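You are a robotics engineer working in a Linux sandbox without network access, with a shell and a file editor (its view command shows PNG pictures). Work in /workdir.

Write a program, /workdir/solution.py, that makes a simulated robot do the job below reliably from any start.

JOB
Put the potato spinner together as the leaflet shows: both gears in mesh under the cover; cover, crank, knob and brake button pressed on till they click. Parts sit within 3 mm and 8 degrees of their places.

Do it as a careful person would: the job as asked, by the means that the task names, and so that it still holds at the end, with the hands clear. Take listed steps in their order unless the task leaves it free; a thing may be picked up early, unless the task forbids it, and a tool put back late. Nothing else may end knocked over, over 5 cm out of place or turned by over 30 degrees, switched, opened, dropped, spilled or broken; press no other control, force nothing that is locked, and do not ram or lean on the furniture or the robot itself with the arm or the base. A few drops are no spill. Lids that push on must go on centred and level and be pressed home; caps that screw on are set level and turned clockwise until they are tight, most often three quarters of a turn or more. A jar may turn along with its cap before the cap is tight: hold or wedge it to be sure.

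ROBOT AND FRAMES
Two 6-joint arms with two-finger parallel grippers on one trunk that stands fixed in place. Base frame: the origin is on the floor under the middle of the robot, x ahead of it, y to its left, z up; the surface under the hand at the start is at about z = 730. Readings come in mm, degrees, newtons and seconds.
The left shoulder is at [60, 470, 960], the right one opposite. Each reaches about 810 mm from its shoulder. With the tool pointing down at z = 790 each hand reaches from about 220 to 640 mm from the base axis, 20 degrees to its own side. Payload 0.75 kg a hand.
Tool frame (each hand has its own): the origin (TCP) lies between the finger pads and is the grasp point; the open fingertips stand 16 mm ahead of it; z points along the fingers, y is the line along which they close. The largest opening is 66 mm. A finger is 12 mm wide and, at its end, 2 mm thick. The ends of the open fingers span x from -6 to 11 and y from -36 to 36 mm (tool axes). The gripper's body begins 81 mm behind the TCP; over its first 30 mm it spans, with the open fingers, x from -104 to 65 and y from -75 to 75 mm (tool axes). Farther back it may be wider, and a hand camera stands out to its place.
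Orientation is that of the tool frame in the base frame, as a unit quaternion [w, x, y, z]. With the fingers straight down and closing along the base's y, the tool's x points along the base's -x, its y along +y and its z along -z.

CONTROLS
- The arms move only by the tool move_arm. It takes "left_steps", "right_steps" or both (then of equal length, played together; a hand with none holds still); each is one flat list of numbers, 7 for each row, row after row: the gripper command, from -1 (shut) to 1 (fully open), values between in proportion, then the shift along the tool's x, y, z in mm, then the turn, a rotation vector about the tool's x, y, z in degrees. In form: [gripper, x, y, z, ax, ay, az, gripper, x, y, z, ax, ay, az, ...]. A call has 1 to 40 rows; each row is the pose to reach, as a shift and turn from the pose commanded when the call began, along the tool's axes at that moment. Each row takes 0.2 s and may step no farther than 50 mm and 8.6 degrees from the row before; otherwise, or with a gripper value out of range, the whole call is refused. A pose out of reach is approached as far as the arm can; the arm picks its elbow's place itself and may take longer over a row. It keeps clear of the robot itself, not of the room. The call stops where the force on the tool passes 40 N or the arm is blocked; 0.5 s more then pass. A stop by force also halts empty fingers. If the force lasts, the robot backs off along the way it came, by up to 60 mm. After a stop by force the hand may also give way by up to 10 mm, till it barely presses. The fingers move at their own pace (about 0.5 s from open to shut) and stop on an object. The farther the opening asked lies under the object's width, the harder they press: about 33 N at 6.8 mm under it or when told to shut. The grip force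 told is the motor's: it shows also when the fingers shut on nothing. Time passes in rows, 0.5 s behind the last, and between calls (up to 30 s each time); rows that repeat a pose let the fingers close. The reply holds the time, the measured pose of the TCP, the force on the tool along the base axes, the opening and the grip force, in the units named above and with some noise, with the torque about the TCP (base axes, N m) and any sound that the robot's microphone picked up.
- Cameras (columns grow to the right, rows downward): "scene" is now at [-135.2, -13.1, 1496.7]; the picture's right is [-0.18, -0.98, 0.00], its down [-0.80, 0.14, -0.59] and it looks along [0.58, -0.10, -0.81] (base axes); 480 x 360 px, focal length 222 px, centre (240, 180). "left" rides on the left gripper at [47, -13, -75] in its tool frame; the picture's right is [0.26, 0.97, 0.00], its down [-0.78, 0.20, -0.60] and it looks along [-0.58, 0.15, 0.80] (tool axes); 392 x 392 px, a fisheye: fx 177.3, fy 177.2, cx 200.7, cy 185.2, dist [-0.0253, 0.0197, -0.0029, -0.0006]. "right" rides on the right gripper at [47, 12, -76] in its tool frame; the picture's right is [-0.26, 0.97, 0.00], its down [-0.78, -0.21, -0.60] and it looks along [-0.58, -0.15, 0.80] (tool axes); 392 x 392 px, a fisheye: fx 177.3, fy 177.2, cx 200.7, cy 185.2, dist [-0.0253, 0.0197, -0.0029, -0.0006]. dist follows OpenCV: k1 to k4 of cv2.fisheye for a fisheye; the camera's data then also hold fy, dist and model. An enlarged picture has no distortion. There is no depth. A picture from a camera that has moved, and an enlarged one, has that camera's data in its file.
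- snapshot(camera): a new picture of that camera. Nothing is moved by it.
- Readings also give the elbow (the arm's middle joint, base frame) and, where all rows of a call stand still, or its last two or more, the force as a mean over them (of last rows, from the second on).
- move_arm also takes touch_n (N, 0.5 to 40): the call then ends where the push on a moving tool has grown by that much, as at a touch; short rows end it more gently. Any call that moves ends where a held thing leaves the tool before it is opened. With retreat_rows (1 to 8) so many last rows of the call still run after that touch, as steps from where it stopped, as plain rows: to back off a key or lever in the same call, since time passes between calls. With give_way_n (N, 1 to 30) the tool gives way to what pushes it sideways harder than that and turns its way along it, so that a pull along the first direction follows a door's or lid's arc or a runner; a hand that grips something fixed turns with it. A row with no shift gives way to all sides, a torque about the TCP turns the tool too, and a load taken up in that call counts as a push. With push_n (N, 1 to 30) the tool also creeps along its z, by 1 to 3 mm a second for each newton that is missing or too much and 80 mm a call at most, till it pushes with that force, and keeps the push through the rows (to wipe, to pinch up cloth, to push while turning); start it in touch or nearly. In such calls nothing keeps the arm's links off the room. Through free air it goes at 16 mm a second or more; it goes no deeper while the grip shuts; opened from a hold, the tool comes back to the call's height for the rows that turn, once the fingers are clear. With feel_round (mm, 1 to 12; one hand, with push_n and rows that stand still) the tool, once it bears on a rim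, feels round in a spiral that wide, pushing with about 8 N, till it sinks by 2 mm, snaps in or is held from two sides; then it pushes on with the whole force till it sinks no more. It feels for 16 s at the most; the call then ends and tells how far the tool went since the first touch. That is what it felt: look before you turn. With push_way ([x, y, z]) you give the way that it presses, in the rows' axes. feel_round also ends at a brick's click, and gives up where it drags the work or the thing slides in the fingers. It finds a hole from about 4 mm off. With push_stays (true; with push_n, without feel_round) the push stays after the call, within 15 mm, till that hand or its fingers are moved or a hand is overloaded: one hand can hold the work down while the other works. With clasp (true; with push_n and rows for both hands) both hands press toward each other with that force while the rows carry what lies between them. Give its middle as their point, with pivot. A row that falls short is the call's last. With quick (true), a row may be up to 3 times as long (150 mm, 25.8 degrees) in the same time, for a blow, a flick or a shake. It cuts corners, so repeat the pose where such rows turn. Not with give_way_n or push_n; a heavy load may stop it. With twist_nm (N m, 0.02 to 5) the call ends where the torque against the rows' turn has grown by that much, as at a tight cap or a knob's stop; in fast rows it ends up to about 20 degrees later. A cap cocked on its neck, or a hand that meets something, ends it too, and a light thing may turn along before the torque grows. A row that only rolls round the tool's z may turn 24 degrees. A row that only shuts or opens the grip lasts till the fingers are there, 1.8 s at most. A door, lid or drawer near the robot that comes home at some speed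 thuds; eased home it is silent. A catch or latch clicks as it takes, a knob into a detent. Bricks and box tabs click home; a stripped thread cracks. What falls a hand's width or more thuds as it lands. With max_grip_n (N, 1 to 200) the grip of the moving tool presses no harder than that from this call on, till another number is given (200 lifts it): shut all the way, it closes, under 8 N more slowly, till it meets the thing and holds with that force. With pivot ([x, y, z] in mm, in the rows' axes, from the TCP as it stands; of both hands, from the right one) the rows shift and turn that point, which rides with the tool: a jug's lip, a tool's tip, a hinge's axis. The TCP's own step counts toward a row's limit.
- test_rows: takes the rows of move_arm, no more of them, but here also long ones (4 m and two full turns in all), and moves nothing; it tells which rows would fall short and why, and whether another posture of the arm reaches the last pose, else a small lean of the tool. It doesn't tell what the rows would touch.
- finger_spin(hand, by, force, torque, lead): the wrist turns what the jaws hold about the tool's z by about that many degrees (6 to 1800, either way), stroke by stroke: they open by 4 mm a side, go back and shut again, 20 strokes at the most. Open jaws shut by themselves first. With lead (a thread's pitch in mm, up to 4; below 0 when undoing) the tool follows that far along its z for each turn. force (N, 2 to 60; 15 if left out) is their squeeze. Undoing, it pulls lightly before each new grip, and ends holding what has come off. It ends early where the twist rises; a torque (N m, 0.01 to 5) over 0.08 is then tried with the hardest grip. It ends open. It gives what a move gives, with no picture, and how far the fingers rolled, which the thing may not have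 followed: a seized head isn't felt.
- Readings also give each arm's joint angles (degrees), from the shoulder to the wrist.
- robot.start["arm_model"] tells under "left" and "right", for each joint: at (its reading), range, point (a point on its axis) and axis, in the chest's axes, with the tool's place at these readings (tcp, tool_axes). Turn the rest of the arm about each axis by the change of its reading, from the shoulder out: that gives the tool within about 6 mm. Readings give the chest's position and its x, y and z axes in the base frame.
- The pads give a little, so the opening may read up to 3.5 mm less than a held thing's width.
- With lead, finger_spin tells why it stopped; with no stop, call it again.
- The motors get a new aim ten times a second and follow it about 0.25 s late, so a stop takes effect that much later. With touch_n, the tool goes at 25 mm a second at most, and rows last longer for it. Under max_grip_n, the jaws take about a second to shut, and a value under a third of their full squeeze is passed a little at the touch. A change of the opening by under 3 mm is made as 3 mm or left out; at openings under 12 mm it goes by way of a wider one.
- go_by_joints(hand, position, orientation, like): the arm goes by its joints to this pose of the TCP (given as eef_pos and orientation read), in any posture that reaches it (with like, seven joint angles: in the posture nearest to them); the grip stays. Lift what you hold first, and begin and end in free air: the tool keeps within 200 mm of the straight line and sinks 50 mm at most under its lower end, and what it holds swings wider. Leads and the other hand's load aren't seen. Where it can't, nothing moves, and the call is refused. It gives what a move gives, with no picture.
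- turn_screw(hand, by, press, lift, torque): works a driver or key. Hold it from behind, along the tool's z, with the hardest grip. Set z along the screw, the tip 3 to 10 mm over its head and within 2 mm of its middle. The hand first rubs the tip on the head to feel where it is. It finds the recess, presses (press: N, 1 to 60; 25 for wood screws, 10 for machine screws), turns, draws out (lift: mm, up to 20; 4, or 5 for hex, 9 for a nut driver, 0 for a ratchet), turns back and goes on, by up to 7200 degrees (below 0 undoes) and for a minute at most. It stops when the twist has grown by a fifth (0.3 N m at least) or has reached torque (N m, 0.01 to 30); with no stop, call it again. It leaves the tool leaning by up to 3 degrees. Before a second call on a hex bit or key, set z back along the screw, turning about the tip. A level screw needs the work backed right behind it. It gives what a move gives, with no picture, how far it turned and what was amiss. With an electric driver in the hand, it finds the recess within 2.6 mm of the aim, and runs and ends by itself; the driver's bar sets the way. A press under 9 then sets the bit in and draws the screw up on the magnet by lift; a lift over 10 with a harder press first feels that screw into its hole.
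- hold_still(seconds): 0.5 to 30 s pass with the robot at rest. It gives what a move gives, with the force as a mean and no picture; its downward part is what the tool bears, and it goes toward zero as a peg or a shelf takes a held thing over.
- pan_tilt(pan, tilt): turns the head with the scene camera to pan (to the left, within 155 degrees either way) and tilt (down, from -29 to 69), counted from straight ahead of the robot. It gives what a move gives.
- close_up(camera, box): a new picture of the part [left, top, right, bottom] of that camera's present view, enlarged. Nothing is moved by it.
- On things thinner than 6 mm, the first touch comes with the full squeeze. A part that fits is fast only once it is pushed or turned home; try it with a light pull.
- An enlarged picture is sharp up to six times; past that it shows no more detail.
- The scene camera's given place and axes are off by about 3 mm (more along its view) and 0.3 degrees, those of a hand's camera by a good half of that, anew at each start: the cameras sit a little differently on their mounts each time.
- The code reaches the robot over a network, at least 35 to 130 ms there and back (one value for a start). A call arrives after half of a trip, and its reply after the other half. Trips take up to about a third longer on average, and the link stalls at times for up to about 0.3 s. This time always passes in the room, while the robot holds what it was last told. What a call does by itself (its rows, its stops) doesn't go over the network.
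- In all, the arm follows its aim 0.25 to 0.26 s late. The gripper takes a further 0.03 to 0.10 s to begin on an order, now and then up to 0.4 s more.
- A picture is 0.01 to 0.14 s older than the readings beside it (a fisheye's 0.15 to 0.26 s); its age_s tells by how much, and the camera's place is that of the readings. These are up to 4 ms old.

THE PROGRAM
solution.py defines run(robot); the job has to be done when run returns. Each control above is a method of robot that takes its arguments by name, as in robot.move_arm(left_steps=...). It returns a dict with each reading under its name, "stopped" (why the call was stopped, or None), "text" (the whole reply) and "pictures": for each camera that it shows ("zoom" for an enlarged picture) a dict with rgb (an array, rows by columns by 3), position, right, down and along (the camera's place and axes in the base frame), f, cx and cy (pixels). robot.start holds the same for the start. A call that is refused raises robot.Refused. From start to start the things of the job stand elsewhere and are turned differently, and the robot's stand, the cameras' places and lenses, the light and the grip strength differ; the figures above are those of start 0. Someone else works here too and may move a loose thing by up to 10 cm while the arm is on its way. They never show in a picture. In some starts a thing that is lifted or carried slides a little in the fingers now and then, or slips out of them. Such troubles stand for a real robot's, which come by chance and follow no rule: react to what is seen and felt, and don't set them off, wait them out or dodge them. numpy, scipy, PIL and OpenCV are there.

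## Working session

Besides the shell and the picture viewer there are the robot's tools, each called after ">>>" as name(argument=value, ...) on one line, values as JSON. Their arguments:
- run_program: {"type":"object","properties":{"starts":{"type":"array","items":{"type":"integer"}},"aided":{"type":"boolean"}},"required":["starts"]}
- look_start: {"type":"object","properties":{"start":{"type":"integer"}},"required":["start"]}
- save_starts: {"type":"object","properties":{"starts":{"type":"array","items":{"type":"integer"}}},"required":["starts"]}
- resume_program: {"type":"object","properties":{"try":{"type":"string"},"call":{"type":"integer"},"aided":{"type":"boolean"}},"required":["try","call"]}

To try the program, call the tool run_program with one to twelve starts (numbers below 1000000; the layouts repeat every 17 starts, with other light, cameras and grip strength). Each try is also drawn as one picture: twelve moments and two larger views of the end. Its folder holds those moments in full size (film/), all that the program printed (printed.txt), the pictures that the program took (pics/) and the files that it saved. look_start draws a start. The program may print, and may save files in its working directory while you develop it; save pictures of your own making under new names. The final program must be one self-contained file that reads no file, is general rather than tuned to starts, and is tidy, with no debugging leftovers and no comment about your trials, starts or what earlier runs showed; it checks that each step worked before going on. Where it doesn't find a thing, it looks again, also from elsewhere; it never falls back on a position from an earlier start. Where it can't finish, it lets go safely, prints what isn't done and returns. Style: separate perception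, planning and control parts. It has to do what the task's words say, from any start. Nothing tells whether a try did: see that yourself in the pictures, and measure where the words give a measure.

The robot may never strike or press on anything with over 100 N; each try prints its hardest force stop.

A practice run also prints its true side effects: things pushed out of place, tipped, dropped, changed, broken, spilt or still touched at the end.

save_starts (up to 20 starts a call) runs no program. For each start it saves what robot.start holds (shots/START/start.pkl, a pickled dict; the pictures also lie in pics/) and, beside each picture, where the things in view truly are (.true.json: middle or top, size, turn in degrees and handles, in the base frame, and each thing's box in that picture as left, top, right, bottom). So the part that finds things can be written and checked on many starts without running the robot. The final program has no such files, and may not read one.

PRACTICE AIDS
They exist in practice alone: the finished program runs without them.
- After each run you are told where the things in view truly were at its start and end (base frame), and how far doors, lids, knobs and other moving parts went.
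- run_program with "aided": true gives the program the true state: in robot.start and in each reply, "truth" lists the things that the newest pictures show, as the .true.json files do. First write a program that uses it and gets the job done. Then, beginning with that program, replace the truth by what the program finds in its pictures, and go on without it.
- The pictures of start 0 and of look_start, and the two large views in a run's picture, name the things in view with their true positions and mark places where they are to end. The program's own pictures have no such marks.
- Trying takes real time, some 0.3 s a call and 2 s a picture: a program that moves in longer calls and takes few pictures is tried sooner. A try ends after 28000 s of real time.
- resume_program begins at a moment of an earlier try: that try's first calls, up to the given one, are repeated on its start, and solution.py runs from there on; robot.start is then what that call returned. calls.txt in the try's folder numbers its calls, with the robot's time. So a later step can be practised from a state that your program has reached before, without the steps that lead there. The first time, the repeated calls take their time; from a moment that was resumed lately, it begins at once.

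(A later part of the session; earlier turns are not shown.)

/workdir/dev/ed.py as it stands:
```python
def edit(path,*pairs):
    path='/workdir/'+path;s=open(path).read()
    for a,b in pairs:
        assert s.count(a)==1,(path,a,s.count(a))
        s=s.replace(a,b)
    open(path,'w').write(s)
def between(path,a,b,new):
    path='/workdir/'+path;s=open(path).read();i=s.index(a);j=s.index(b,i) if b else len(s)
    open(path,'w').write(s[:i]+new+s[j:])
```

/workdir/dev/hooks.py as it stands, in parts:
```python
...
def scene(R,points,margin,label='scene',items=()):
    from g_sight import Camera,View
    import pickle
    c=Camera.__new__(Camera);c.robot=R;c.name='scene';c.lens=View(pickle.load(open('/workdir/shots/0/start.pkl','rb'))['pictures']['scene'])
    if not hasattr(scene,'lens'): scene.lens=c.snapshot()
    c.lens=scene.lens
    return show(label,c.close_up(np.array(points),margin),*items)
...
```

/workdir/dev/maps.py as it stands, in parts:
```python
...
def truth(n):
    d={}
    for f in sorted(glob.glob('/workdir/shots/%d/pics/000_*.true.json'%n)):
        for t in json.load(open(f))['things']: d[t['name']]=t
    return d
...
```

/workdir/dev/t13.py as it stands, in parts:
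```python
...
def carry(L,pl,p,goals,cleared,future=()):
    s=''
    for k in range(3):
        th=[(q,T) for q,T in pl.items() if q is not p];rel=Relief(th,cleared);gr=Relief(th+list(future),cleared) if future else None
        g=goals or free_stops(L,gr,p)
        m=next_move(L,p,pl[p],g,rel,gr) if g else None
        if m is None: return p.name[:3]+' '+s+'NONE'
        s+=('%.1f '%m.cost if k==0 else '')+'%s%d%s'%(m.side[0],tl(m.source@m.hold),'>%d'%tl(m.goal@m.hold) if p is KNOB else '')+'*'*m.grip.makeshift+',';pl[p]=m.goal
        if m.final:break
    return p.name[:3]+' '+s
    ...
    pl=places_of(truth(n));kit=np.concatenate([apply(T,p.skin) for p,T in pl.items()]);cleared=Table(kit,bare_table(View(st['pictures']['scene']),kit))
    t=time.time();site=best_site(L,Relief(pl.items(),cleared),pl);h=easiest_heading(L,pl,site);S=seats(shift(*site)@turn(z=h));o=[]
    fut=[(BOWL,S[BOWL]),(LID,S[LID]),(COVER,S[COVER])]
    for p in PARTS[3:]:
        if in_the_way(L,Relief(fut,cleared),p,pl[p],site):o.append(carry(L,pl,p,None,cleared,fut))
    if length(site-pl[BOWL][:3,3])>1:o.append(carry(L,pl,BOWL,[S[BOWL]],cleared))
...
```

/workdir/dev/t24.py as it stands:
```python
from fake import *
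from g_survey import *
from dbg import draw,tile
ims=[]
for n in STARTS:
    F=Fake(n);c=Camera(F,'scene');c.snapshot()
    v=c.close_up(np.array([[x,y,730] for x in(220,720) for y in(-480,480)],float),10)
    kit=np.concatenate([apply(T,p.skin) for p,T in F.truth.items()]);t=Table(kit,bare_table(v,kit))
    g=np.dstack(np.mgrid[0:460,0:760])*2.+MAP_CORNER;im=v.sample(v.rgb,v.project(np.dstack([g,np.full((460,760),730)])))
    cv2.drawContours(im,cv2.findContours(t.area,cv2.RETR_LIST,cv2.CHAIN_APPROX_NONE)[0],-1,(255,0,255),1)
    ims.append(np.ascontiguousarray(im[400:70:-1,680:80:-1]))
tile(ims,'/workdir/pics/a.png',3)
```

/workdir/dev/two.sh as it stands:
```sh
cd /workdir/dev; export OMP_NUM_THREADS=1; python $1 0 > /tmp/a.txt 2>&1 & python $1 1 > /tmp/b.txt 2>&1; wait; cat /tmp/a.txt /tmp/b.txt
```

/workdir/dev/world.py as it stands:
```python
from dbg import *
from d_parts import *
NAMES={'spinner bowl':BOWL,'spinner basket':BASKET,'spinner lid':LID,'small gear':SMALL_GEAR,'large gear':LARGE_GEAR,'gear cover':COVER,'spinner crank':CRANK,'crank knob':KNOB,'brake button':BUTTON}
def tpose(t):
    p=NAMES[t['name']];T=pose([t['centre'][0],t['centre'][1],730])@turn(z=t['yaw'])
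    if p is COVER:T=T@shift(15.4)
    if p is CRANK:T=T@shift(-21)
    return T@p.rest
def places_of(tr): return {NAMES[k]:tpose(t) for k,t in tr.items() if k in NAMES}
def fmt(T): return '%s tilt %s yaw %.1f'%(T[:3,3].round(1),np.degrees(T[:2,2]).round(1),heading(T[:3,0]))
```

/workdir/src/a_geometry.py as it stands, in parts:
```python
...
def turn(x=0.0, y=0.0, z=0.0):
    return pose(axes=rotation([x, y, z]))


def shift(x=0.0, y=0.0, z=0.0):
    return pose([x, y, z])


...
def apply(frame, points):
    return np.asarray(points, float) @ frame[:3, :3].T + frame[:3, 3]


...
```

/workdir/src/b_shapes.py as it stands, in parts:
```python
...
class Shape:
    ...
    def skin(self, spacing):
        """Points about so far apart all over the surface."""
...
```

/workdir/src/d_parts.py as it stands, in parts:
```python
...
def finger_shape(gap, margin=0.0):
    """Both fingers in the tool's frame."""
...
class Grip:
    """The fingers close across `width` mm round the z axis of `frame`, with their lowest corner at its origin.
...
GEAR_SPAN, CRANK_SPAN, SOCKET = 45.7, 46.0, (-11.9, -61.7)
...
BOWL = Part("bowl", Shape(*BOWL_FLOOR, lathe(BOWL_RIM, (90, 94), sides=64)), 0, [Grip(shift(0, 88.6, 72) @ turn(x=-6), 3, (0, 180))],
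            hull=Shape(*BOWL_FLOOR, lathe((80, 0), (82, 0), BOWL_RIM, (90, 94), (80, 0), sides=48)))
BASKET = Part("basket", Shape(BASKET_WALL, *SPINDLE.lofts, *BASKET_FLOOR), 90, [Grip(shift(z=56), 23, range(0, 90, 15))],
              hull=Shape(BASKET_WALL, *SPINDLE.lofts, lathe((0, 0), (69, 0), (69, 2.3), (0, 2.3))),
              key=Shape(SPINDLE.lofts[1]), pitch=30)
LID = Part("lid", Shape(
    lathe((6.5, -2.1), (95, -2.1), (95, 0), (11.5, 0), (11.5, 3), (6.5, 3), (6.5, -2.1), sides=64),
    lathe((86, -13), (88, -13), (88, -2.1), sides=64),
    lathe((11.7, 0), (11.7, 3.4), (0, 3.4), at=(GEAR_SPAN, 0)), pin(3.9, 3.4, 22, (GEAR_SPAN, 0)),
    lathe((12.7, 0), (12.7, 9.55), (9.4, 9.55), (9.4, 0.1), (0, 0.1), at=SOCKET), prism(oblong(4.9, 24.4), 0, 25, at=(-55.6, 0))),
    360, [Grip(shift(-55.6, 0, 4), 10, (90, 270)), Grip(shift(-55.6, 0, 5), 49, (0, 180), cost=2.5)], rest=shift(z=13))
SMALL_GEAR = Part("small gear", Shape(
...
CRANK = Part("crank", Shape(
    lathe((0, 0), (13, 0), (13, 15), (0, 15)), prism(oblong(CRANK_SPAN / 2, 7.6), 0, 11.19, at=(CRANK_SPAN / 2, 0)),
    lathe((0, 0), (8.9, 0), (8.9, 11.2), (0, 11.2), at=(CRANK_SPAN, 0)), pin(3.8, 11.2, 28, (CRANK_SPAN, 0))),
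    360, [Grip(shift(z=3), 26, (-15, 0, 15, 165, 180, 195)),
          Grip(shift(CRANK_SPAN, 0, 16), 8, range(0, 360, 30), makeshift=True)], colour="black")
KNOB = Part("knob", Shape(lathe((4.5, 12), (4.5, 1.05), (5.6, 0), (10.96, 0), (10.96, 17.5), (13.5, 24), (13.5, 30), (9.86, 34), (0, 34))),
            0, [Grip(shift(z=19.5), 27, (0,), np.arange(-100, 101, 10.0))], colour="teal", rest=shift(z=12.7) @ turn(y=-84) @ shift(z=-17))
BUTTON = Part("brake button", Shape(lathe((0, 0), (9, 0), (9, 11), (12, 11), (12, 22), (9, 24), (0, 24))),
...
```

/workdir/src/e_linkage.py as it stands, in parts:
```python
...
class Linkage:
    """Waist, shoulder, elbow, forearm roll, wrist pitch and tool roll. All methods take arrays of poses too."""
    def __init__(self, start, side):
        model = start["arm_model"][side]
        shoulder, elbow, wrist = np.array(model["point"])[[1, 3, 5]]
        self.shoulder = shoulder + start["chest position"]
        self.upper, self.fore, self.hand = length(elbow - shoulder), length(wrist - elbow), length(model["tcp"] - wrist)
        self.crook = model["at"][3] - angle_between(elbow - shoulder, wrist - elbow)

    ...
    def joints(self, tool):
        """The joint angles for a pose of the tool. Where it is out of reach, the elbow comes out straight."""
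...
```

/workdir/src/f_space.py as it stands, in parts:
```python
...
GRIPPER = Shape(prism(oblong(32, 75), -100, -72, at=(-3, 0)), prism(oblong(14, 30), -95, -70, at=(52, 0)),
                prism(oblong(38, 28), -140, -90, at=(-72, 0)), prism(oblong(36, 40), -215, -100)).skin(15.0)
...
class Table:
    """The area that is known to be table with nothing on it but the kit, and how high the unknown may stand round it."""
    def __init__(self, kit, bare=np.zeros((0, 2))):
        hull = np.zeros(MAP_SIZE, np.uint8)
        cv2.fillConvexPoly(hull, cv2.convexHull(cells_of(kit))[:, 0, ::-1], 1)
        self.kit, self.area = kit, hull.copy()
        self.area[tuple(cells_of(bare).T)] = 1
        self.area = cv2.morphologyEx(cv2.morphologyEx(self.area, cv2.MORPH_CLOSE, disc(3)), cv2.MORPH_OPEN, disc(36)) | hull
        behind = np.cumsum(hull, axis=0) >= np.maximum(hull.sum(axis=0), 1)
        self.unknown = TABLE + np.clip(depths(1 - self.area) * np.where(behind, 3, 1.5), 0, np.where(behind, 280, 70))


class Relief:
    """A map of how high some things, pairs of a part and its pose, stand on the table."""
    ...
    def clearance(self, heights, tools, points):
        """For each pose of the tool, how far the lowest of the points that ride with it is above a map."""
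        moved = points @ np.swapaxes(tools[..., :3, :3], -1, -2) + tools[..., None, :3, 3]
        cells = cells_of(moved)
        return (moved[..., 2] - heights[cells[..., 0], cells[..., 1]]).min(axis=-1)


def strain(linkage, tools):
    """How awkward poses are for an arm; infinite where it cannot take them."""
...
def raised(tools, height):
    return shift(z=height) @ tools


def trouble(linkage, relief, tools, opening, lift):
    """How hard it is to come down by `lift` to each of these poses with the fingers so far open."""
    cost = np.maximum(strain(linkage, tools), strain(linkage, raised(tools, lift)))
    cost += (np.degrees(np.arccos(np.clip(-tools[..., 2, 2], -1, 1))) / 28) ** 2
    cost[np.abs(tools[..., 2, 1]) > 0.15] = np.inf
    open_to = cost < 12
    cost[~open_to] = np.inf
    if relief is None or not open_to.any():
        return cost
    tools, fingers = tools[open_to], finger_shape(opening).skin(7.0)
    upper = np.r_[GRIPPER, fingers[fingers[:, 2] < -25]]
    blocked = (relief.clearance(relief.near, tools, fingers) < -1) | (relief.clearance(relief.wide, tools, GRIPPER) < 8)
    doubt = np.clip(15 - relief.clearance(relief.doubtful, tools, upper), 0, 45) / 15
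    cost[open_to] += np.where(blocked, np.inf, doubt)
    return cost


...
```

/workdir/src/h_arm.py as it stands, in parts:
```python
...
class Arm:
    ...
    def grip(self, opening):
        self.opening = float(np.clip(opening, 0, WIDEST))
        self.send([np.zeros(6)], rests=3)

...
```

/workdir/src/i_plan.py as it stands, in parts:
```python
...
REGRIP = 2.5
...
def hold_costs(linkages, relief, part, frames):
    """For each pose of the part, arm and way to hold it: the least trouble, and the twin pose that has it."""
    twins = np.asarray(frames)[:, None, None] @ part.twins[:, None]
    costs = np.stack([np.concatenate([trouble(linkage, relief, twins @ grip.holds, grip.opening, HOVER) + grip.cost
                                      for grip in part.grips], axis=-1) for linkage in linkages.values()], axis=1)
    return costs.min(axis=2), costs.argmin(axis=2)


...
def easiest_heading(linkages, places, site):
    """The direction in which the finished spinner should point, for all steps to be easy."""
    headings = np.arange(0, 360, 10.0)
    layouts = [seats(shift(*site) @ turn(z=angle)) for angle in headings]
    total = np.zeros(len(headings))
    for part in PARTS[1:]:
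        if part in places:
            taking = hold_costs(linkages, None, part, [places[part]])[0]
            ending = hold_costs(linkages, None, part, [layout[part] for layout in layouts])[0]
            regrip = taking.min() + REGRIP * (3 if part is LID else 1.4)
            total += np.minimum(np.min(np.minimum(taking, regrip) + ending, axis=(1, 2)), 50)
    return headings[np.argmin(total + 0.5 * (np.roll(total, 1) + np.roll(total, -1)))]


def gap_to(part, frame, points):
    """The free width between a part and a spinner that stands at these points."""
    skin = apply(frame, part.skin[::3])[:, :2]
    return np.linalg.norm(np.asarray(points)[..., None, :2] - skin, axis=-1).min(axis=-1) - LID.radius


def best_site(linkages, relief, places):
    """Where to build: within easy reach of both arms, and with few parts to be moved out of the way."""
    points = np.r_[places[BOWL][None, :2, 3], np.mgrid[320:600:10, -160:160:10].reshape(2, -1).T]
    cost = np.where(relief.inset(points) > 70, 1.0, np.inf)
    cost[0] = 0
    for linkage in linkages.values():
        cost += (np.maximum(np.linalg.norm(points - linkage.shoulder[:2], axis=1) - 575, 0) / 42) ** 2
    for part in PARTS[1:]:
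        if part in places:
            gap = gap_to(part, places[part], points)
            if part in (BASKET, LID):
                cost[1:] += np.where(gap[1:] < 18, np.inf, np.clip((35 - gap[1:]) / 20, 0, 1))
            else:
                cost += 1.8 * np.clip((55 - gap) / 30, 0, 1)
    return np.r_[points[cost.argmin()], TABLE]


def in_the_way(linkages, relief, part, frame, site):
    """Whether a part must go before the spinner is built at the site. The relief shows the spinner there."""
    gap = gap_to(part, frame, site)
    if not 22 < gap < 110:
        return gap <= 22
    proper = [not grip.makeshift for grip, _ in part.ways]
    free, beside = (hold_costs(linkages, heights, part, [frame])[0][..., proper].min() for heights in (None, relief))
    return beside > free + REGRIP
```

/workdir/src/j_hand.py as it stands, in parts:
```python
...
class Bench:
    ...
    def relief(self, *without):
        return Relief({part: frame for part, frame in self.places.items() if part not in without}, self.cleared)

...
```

View /workdir/pics/a.png

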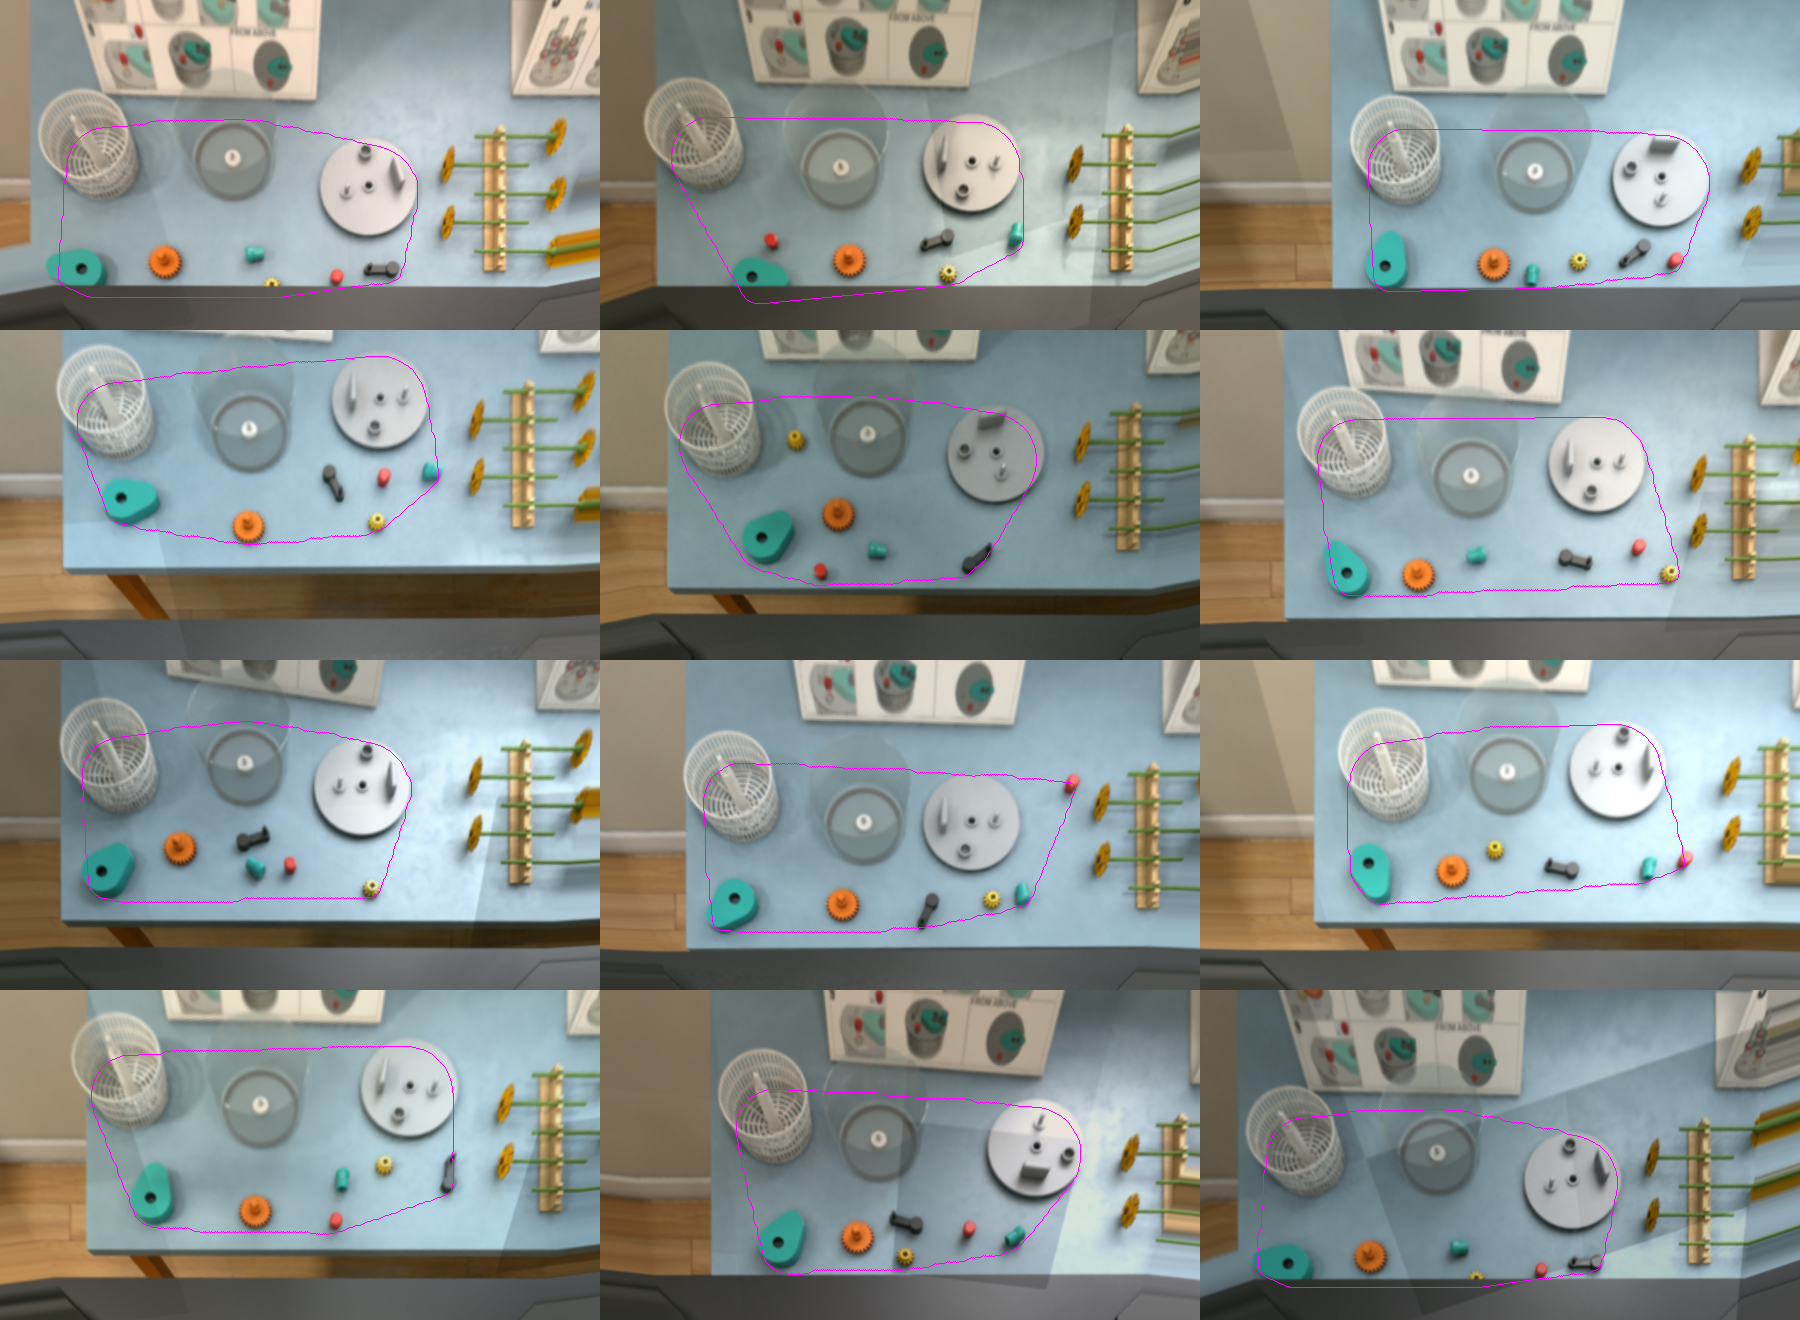

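```bash
cd /workdir; sed -i 's/cv2.MORPH_CLOSE, disc(3))/cv2.MORPH_CLOSE, np.ones((3, 3)))/' src/f_space.py
cat > dev/t20.py <<'EOF'
from world import *
from i_plan import *
from maps import truth
for n,p in ((5,LID),(16,LID),(9,KNOB)):
    st=pickle.load(open('/workdir/shots/%d/start.pkl'%n,'rb'));L={s:Linkage(st,s) for s in('left','right')}
    pl=places_of(truth(n));cleared=Table(np.concatenate([apply(T,p.skin) for p,T in pl.items()]))
    rel=Relief([(q,T) for q,T in pl.items() if q is not p and (q is not BOWL or p is KNOB)],cleared);print(n,fmt(pl[p]))
    for s in L:
      for g,h in p.ways:
       for tw in p.twins:
        T=pl[p]@tw@h;f=finger_shape(g.opening).skin(7.)
        if abs(T[2,1])<.15 and L[s].joints(T)[2]>30 and T[2,2]<-.4:print(s[0],g.width,fmt(T),L[s].joints(T).round(0),strain(L[s],T).round(1),strain(L[s],raised(T,60)).round(1),'%.0f %.0f'%(rel.clearance(rel.near,T,f),rel.clearance(rel.wide,T,GRIPPER)))
EOF
cd dev; python t20.py | cut -c1-150
```

```text
5 [ 654. -156.  743.] tilt [0. 0.] yaw -90.0
r 10 [ 648.1 -100.4  764.1] tilt [36.8  0. ] yaw -180.0 [ 39.  71.  36. -34.  46.  57.] inf 3.2 17 45
r 10 [ 645.8 -100.4  762.1] tilt [36.8 -0. ] yaw -0.0 [  39.   70.   38.  -35.   45. -122.] inf 2.8 17 15
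16 [ 552. -106.  743.] tilt [0. 0.] yaw -76.0
l 49 [537.1 -46.3 765.1] tilt [  8.9 -35.7] yaw 104.0 [-41.  72.  33. -31.  45.  51.] inf inf 18 46
l 49 [536.6 -44.1 763.1] tilt [  8.9 -35.7] yaw -76.0 [ -41.   71.   35.  -32.   44. -128.] inf inf 18 31
r 10 [536.3 -52.6 764.6] tilt [19.   4.7] yaw -166.0 [ 44.  61.  49. -12.  53.  36.] 1.0 0.5 17 78
r 10 [534.5 -53.1 764.6] tilt [27.8  6.9] yaw -166.0 [ 46.  56.  63. -25.  38.  49.] 0.0 0.0 17 62
r 10 [532.8 -53.5 764.1] tilt [35.7  8.9] yaw -166.0 [ 48.  53.  73. -49.  28.  73.] 0.7 0.3 17 45
r 10 [530.6 -54.  762.1] tilt [35.7  8.9] yaw 14.0 [  48.   53.   73.  -50.   28. -106.] 0.7 0.3 17 14
r 10 [532.  -53.7 763.1] tilt [27.8  6.9] yaw 14.0 [  46.   55.   64.  -26.   38. -130.] 0.0 0.0 17 40
r 10 [533.5 -53.3 763.6] tilt [19.   4.7] yaw 14.0 [  44.   60.   50.  -13.   53. -143.] 0.8 0.5 17 71
r 49 [540.5 -60.  763.1] tilt [-8.9 35.7] yaw 104.0 [29. 69. 40. 43. 66. 89.] inf 2.3 18 31
r 49 [540.2 -58.6 764.1] tilt [-6.9 27.8] yaw 104.0 [32. 70. 33. 31. 70. 99.] inf inf 18 57
r 49 [539.6 -56.1 765.6] tilt [-6.9 27.8] yaw -76.0 [ 32.  70.  32.  30.  70. -81.] inf inf 18 63
r 49 [540.  -57.8 765.1] tilt [-8.9 35.7] yaw -76.0 [ 29.  69.  39.  43.  66. -91.] inf 2.4 18 46
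9 [345.1  58.7 740.9] tilt [  9.9 -56.1] yaw 100.0
l 27 [348.8  37.3 753.8] tilt [  2.7 -15.6] yaw -80.0 [ -54.   42.   89.  -12.   35. -144.] 0.2 0.1 7 -11
l 27 [349.   36.3 754.4] tilt [ 1.  -5.9] yaw -80.0 [ -55.   46.   79.   -3.   49. -153.] 0.5 0.6 8 -2
l 27 [349.5  33.6 754.7] tilt [-0.7  3.9] yaw -80.0 [ -57.   52.   67.    2.   65. -158.] 0.9 0.9 8 1
l 27 [349.9  31.2 754.8] tilt [-2.4 13.7] yaw -80.0 [ -58.   61.   50.    5.   82. -160.] 2.0 1.5 7 -6
l 27 [350.4  28.3 754. ] tilt [-2.4 13.7] yaw 100.0 [-59.  61.  49.   5.  83.  20.] 1.1 0.5 7 -9
l 27 [350.   30.7 754.5] tilt [-0.7  3.9] yaw 100.0 [-57.  53.  65.   2.  66.  22.] 0.0 0.0 8 -0
l 27 [349.5  33.3 754.7] tilt [ 1.  -5.9] yaw 100.0 [-55.  46.  78.  -3.  50.  26.] 0.0 0.0 8 -1
l 27 [349.3  34.5 754.7] tilt [  2.7 -15.6] yaw 100.0 [-54.  42.  89. -12.  35.  35.] 0.1 0.0 7 -8
r 27 [349.5  33.6 754.7] tilt [-0.7  3.9] yaw -80.0 [ 59.  60.  51.   3.  66. -42.] 0.7 0.4 8 1
r 27 [349.9  31.2 754.8] tilt [-2.4 13.7] yaw -80.0 [ 57.  54.  64.  12.  53. -50.] 0.0 0.0 7 -6
r 27 [350.3  29.  754.4] tilt [-4. 23.] yaw -80.0 [ 54.  51.  74.  26.  42. -63.] 0.0 0.0 7 -16
r 27 [350.6  27.1 753.7] tilt [-5.6 31.6] yaw -80.0 [ 51.  49.  81.  46.  35. -84.] 0.1 0.0 6 -27
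r 27 [350.9  25.6 752.7] tilt [-6.9 39.2] yaw -80.0 [  49.   49.   86.   70.   35. -108.] 0.1 0.0 6 -21
r 27 [351.1  24.5 751.4] tilt [-8.  45.6] yaw -80.0 [  46.   52.   89.   90.   41. -128.] 0.0 0.0 6 -32
r 27 [351.2  23.9 749.8] tilt [-8.9 50.7] yaw -80.0 [  45.   55.   90.  103.   49. -141.] 0.2 0.1 6 -23
r 27 [351.4  22.6 747.1] tilt [-8.9 50.7] yaw 100.0 [ 44.  55.  90. 103.  50.  38.] 0.2 0.1 6 -57
r 27 [351.4  22.7 749. ] tilt [-8.  45.6] yaw 100.0 [46. 52. 89. 90. 41. 51.] 0.0 0.0 6 -32
r 27 [351.3  23.4 750.6] tilt [-6.9 39.2] yaw 100.0 [49. 50. 86. 71. 35. 71.] 0.1 0.0 6 -14
r 27 [351.1  24.6 752.1] tilt [-5.6 31.6] yaw 100.0 [51. 49. 81. 47. 35. 95.] 0.1 0.0 6 -18
r 27 [350.8  26.3 753.2] tilt [-4. 23.] yaw 100.0 [ 54.  50.  74.  26.  41. 116.] 0.0 0.0 7 -19
r 27 [350.4  28.3 754. ] tilt [-2.4 13.7] yaw 100.0 [ 56.  54.  65.  12.  52. 130.] 0.0 0.0 7 -9
r 27 [350.   30.7 754.5] tilt [-0.7  3.9] yaw 100.0 [ 59.  59.  52.   3.  66. 138.] 0.5 0.3 8 -0
r 27 [349.5  33.3 754.7] tilt [ 1.  -5.9] yaw 100.0 [ 61.  70.  31.  -4.  84. 142.] inf inf 8 -1
```

```bash
cd /workdir; python - <<'EOF'
import sys,pickle;sys.path.insert(0,'dev')
from ed import *
print(pickle.load(open('shots/0/start.pkl','rb'))['arm_model']['left']['range'])
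edit('src/f_space.py',('''    blocked = (relief.clearance(relief.near, tools, fingers) < -1) | (relief.clearance(relief.wide, tools, GRIPPER) < 8)
    doubt = np.clip(15 - relief.clearance(relief.doubtful, tools, upper), 0, 45) / 15
    cost[open_to] += np.where(blocked, np.inf, doubt)
''','''    blocked = relief.clearance(relief.near, tools, np.r_[GRIPPER, fingers]) < -2
    tight = np.clip(8 - relief.clearance(relief.wide, tools, GRIPPER), 0, 12) / 3
    doubt = np.clip(15 - relief.clearance(relief.doubtful, tools, upper), 0, 45) / 15
    cost[open_to] += np.where(blocked, np.inf, tight + doubt)
'''))
edit('src/d_parts.py',('''[Grip(shift(-55.6, 0, 4), 10, (90, 270)), Grip(shift(-55.6, 0, 5), 49, (0, 180), cost=2.5)]''',
'''[Grip(shift(-55.6, 0, 4), 10, (90, 270)), Grip(shift(-55.6, 0, 5), 49, (0, 180), cost=2.5),
          Grip(shift(*SOCKET, 1), 25.5, range(0, 360, 30), cost=5)]'''),
('''np.arange(-100, 101, 10.0))], colour="teal", rest''','''np.arange(-100, 101, 10.0)),
                Grip(shift(z=17) @ turn(y=84) @ shift(z=-6), 34, (90, 270), makeshift=True)],
            colour="teal", rest'''))
between('src/i_plan.py','def in_the_way',None,'''def in_the_way(linkages, table, part, frame, spinner):
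    """Whether a part must go before the spinner, a list of parts with their poses, is built."""
    gap = gap_to(part, frame, spinner[0][1][:3, 3])
    if not 22 < gap < 110:
        return gap <= 22
    free, beside = (hold_costs(linkages, Relief(things, table), part, [frame])[0].min() for things in ([], spinner))
    return beside > free + (0.9 if part is CRANK else REGRIP)
''')
edit('src/i_plan.py',('(3 if part is LID else 1.4)','(5 if part is LID else 1.4)'),('def best_site(linkages, relief, places):','def best_site(linkages, relief, places, fixed):'),
('with few parts to be moved out of the way."""','with few parts to be moved and none of the fixed ones."""'),('if part in (BASKET, LID):','if part in fixed:'))
edit('dev/t13.py',('cleared),pl);','cleared),pl,[BASKET,LID]);'),('in_the_way(L,Relief(fut,cleared),p,pl[p],site)','in_the_way(L,cleared,p,pl[p],fut)'),("'*'*m.grip.makeshift","'*'*m.grip.makeshift+'+'*(m.grip.cost>1)+'+'*(m.grip.cost>3)"))
EOF
cd dev; python t24.py; bash two.sh t13.py
```

```text
[[-175.0, 175.0], [-104.0, 70.0], [0.0, 0.0], [2.0, 178.0], [-175.0, 175.0], [-105.0, 126.0], [-175.0, 175.0]]
0 [440. -30.] [628, 581] 100.0 sma 0.3 l10, | cra 0.0 r0, | bow 0.1 l6, | 
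     | bas 1.2 l20, | lid 0.3 r0, | sma 1.6 l20, | lar 1.0 l10, | cov 4.5 l0,l20, | cra 2.9 r20, | kno 4.7 r34>50, | bra 1.9 r20, 9s
2 [450.  10.] [603, 618] 80.0 bow 0.1 l6, | 
     | bas 1.0 l10, | lid 1.9 r0, | sma 1.5 l20, | lar 2.1 l10, | cov 5.3 l30, | cra 2.9 r30, | kno 11.0 r5>5*,r34>50, | bra 2.4 r30, 9s
4 [440. -20.] [620, 589] 290.0 bow 0.1 r6, | 
     | bas 1.1 l20, | lid 2.0 r20, | sma 0.7 r10, | lar 2.7 r0, | cov 2.3 l20, | cra 0.8 r10, | kno 8.8 r4>4,r44>40, | bra 0.4 r10, 8s
6 [320. -30.] [564, 511] 160.0 sma 0.3 r10, | cra 1.0 r20, | bow 0.1 l6, | 
     | bas 0.3 l10, | lid 0.0 r0, | sma 0.3 r10, | lar 0.3 l10, | cov 0.3 l10, | cra 1.0 r20, | kno 16.2 r6>6,r34>50, | bra 0.3 r10, 7s
8 [400.   0.] [580, 580] 290.0 sma 2.2 r20, | kno 0.7 r16>16, | bra 0.0 l0, | bow 0.1 l6, | 
     | bas 0.3 l10, | lid 4.3 r30, | sma 0.6 r10, | lar 1.5 l20, | cov 0.5 l10, | cra 1.0 r20, | kno 6.7 r24>60, | bra 0.3 l10, 7s
10 [360.  30.] [533, 583] 130.0 cra 4.8 l10*,r0, | kno 0.1 l4>4, | bra 0.3 r10, | bow 0.1 l6, | 
     | bas 0.0 l0, | lid 0.3 r10, | sma 0.7 r10, | lar 0.0 l0, | cov 0.2 l0, | cra 1.9 r20, | kno 8.1 l4>4,l44>40, | bra 2.3 r30, 12s
12 [380. -30.] [594, 544] 160.0 sma 0.4 l10, | kno 0.1 r6>6, | bow 0.1 l6, | 
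     | bas 0.5 l10, | lid 0.3 r10, | sma 0.9 l10, | lar 0.3 l10, | cov 5.0 l20, | cra 0.7 r0, | kno 4.7 r34>50, | bra 1.1 l10, 7s
14 [360.  90.] [484, 635] 20.0 lar 0.0 l0, | bow 0.1 l6, | 
     | bas 0.0 l0, | lid 2.1 r20, | sma 1.9 r20, | lar 0.0 l0, | cov 0.0 l0, | cra 6.7 r0,r40, | kno 9.5 r14>70, | bra 0.7 r10, 6s
16 [360.  20.] [541, 575] 60.0 sma 0.0 r0, | cra 0.0 r0, | bra 0.3 l10, | bow 0.1 l6, | 
     | bas 0.0 l0, | lid 4.3 r20, | sma 0.3 r10, | lar 0.0 l0, | cov 0.3 l0, | cra 2.0 r20, | kno 6.6 r34>50, | bra 1.0 l20, 6s
1 [320.  70.] [477, 599] 50.0 sma 3.2 l30, | kno 1.8 r16>16, | bra 0.3 r10, | bow 0.1 l6, | 
     | bas 0.0 l0, | lid 0.1 r0, | sma 0.3 l10, | lar 0.6 l10, | cov 5.6 l20*,l0, | cra 6.9 r0*,r30, | kno 7.9 r16>16,r34>50, | bra 0.3 r10, 11s
3 [330.  50.] [499, 586] 50.0 sma 0.4 r10, | lar 0.0 l0, | cra 0.0 r0, | bow 0.1 l6, | 
     | bas 0.0 l0, | lid 0.1 r0, | sma 0.6 r10, | lar 0.0 l0, | cov 5.5 l20*,l0, | cra 3.8 r20, | kno 7.4 r6>6,r34>50, | bra 0.3 l10, 9s
5 [400.  60.] [532, 630] 280.0 lar 0.1 l0, | cra 1.0 r20, | bow 0.1 l6, | 
     | bas 0.3 l10, | lid 11.0 r20++, | sma 1.7 r20, | lar 0.5 l10, | cov 0.0 l0, | cra 1.1 r20, | kno 5.4 r24>60, | bra 1.0 r20, 5s
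7 [360. -40.] [592, 524] 150.0 cra 0.0 r0, | kno 0.0 l4>4, | bow 0.1 l6, | 
     | bas 0.5 l10, | lid 6.0 r20+, | sma 0.8 l10, | lar 0.3 l10, | cov 2.0 l10, | cra 0.0 r0, | kno 4.6 l44>40, | bra 0.3 l10, 7s
9 [420.  10.] [584, 600] 0.0 kno 4.8 l5>10*,r6>6, | bow 0.1 l6, | 
     | bas 0.3 l10, | lid 1.6 r10, | sma 1.1 r20, | lar 1.5 l20, | cov 1.2 l20, | cra 5.3 r10,r30, | kno 7.0 r14>70, | bra 0.3 r10, 15s
11 [320.  30.] [511, 564] 40.0 lar 0.5 l10, | cra 0.0 r0, | bow 0.1 l6, | 
     | bas 0.0 l0, | lid 0.3 r0, | sma 0.3 r10, | lar 0.0 l0, | cov 0.4 l10, | cra 2.6 r20, | kno 7.6 r6>6,r44>40, | bra 0.3 r10, 9s
13 [360. -80.] [627, 492] 120.0 sma 0.3 l10, | cra 0.0 r0, | bow 1.3 r21, | 
     | bas 1.2 l20, | lid 0.3 r10, | sma 1.5 l20, | lar 0.5 l10, | cov 1.4 l20, | cra 0.0 r0, | kno 4.9 r44>40, | bra 0.3 r10, 4s
15 [470.   0.] [624, 624] 100.0 bow 0.1 l6, | 
     | bas 1.1 l20, | lid 1.0 r20, | sma 2.3 r20, | lar 0.6 l10, | cov 4.3 l0,l20, | cra 1.2 l20, | kno 6.6 r14>70, | bra 3.0 r30, 5s
```

View /workdir/pics/a.png

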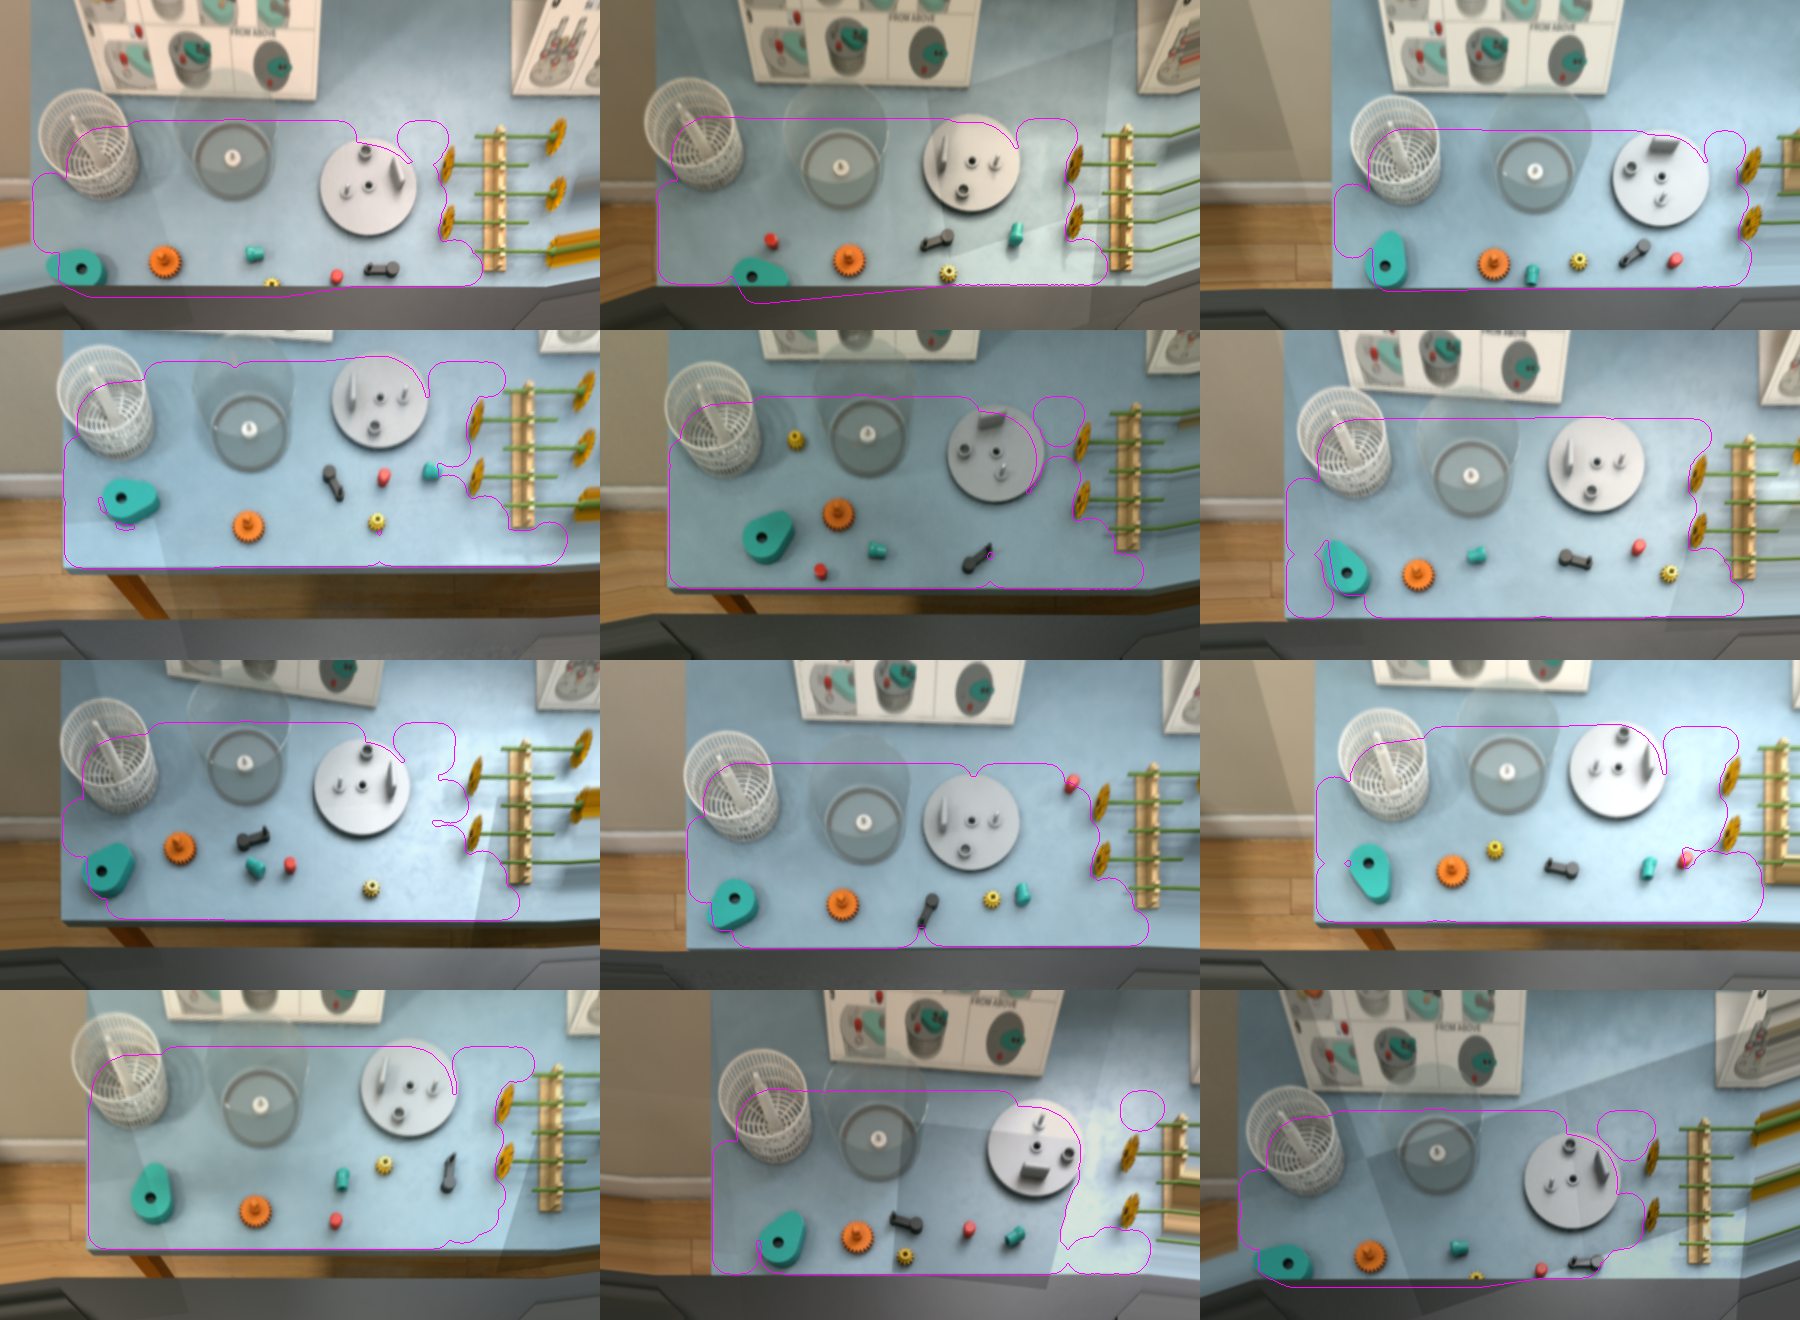

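```bash
cd /workdir && wc -l src/* && ls dev runs
```

```text
      0 src/__pycache__
     87 src/a_geometry.py
    115 src/b_shapes.py
    229 src/c_fit.py
    130 src/d_parts.py
     53 src/e_linkage.py
    117 src/f_space.py
    153 src/g_sight.py
    106 src/g_survey.py
    151 src/h_arm.py
      6 src/header.txt
    134 src/i_plan.py
    207 src/j_hand.py
    302 src/k_job.py
   1790 totalwc: src/__pycache__: Is a directory
```

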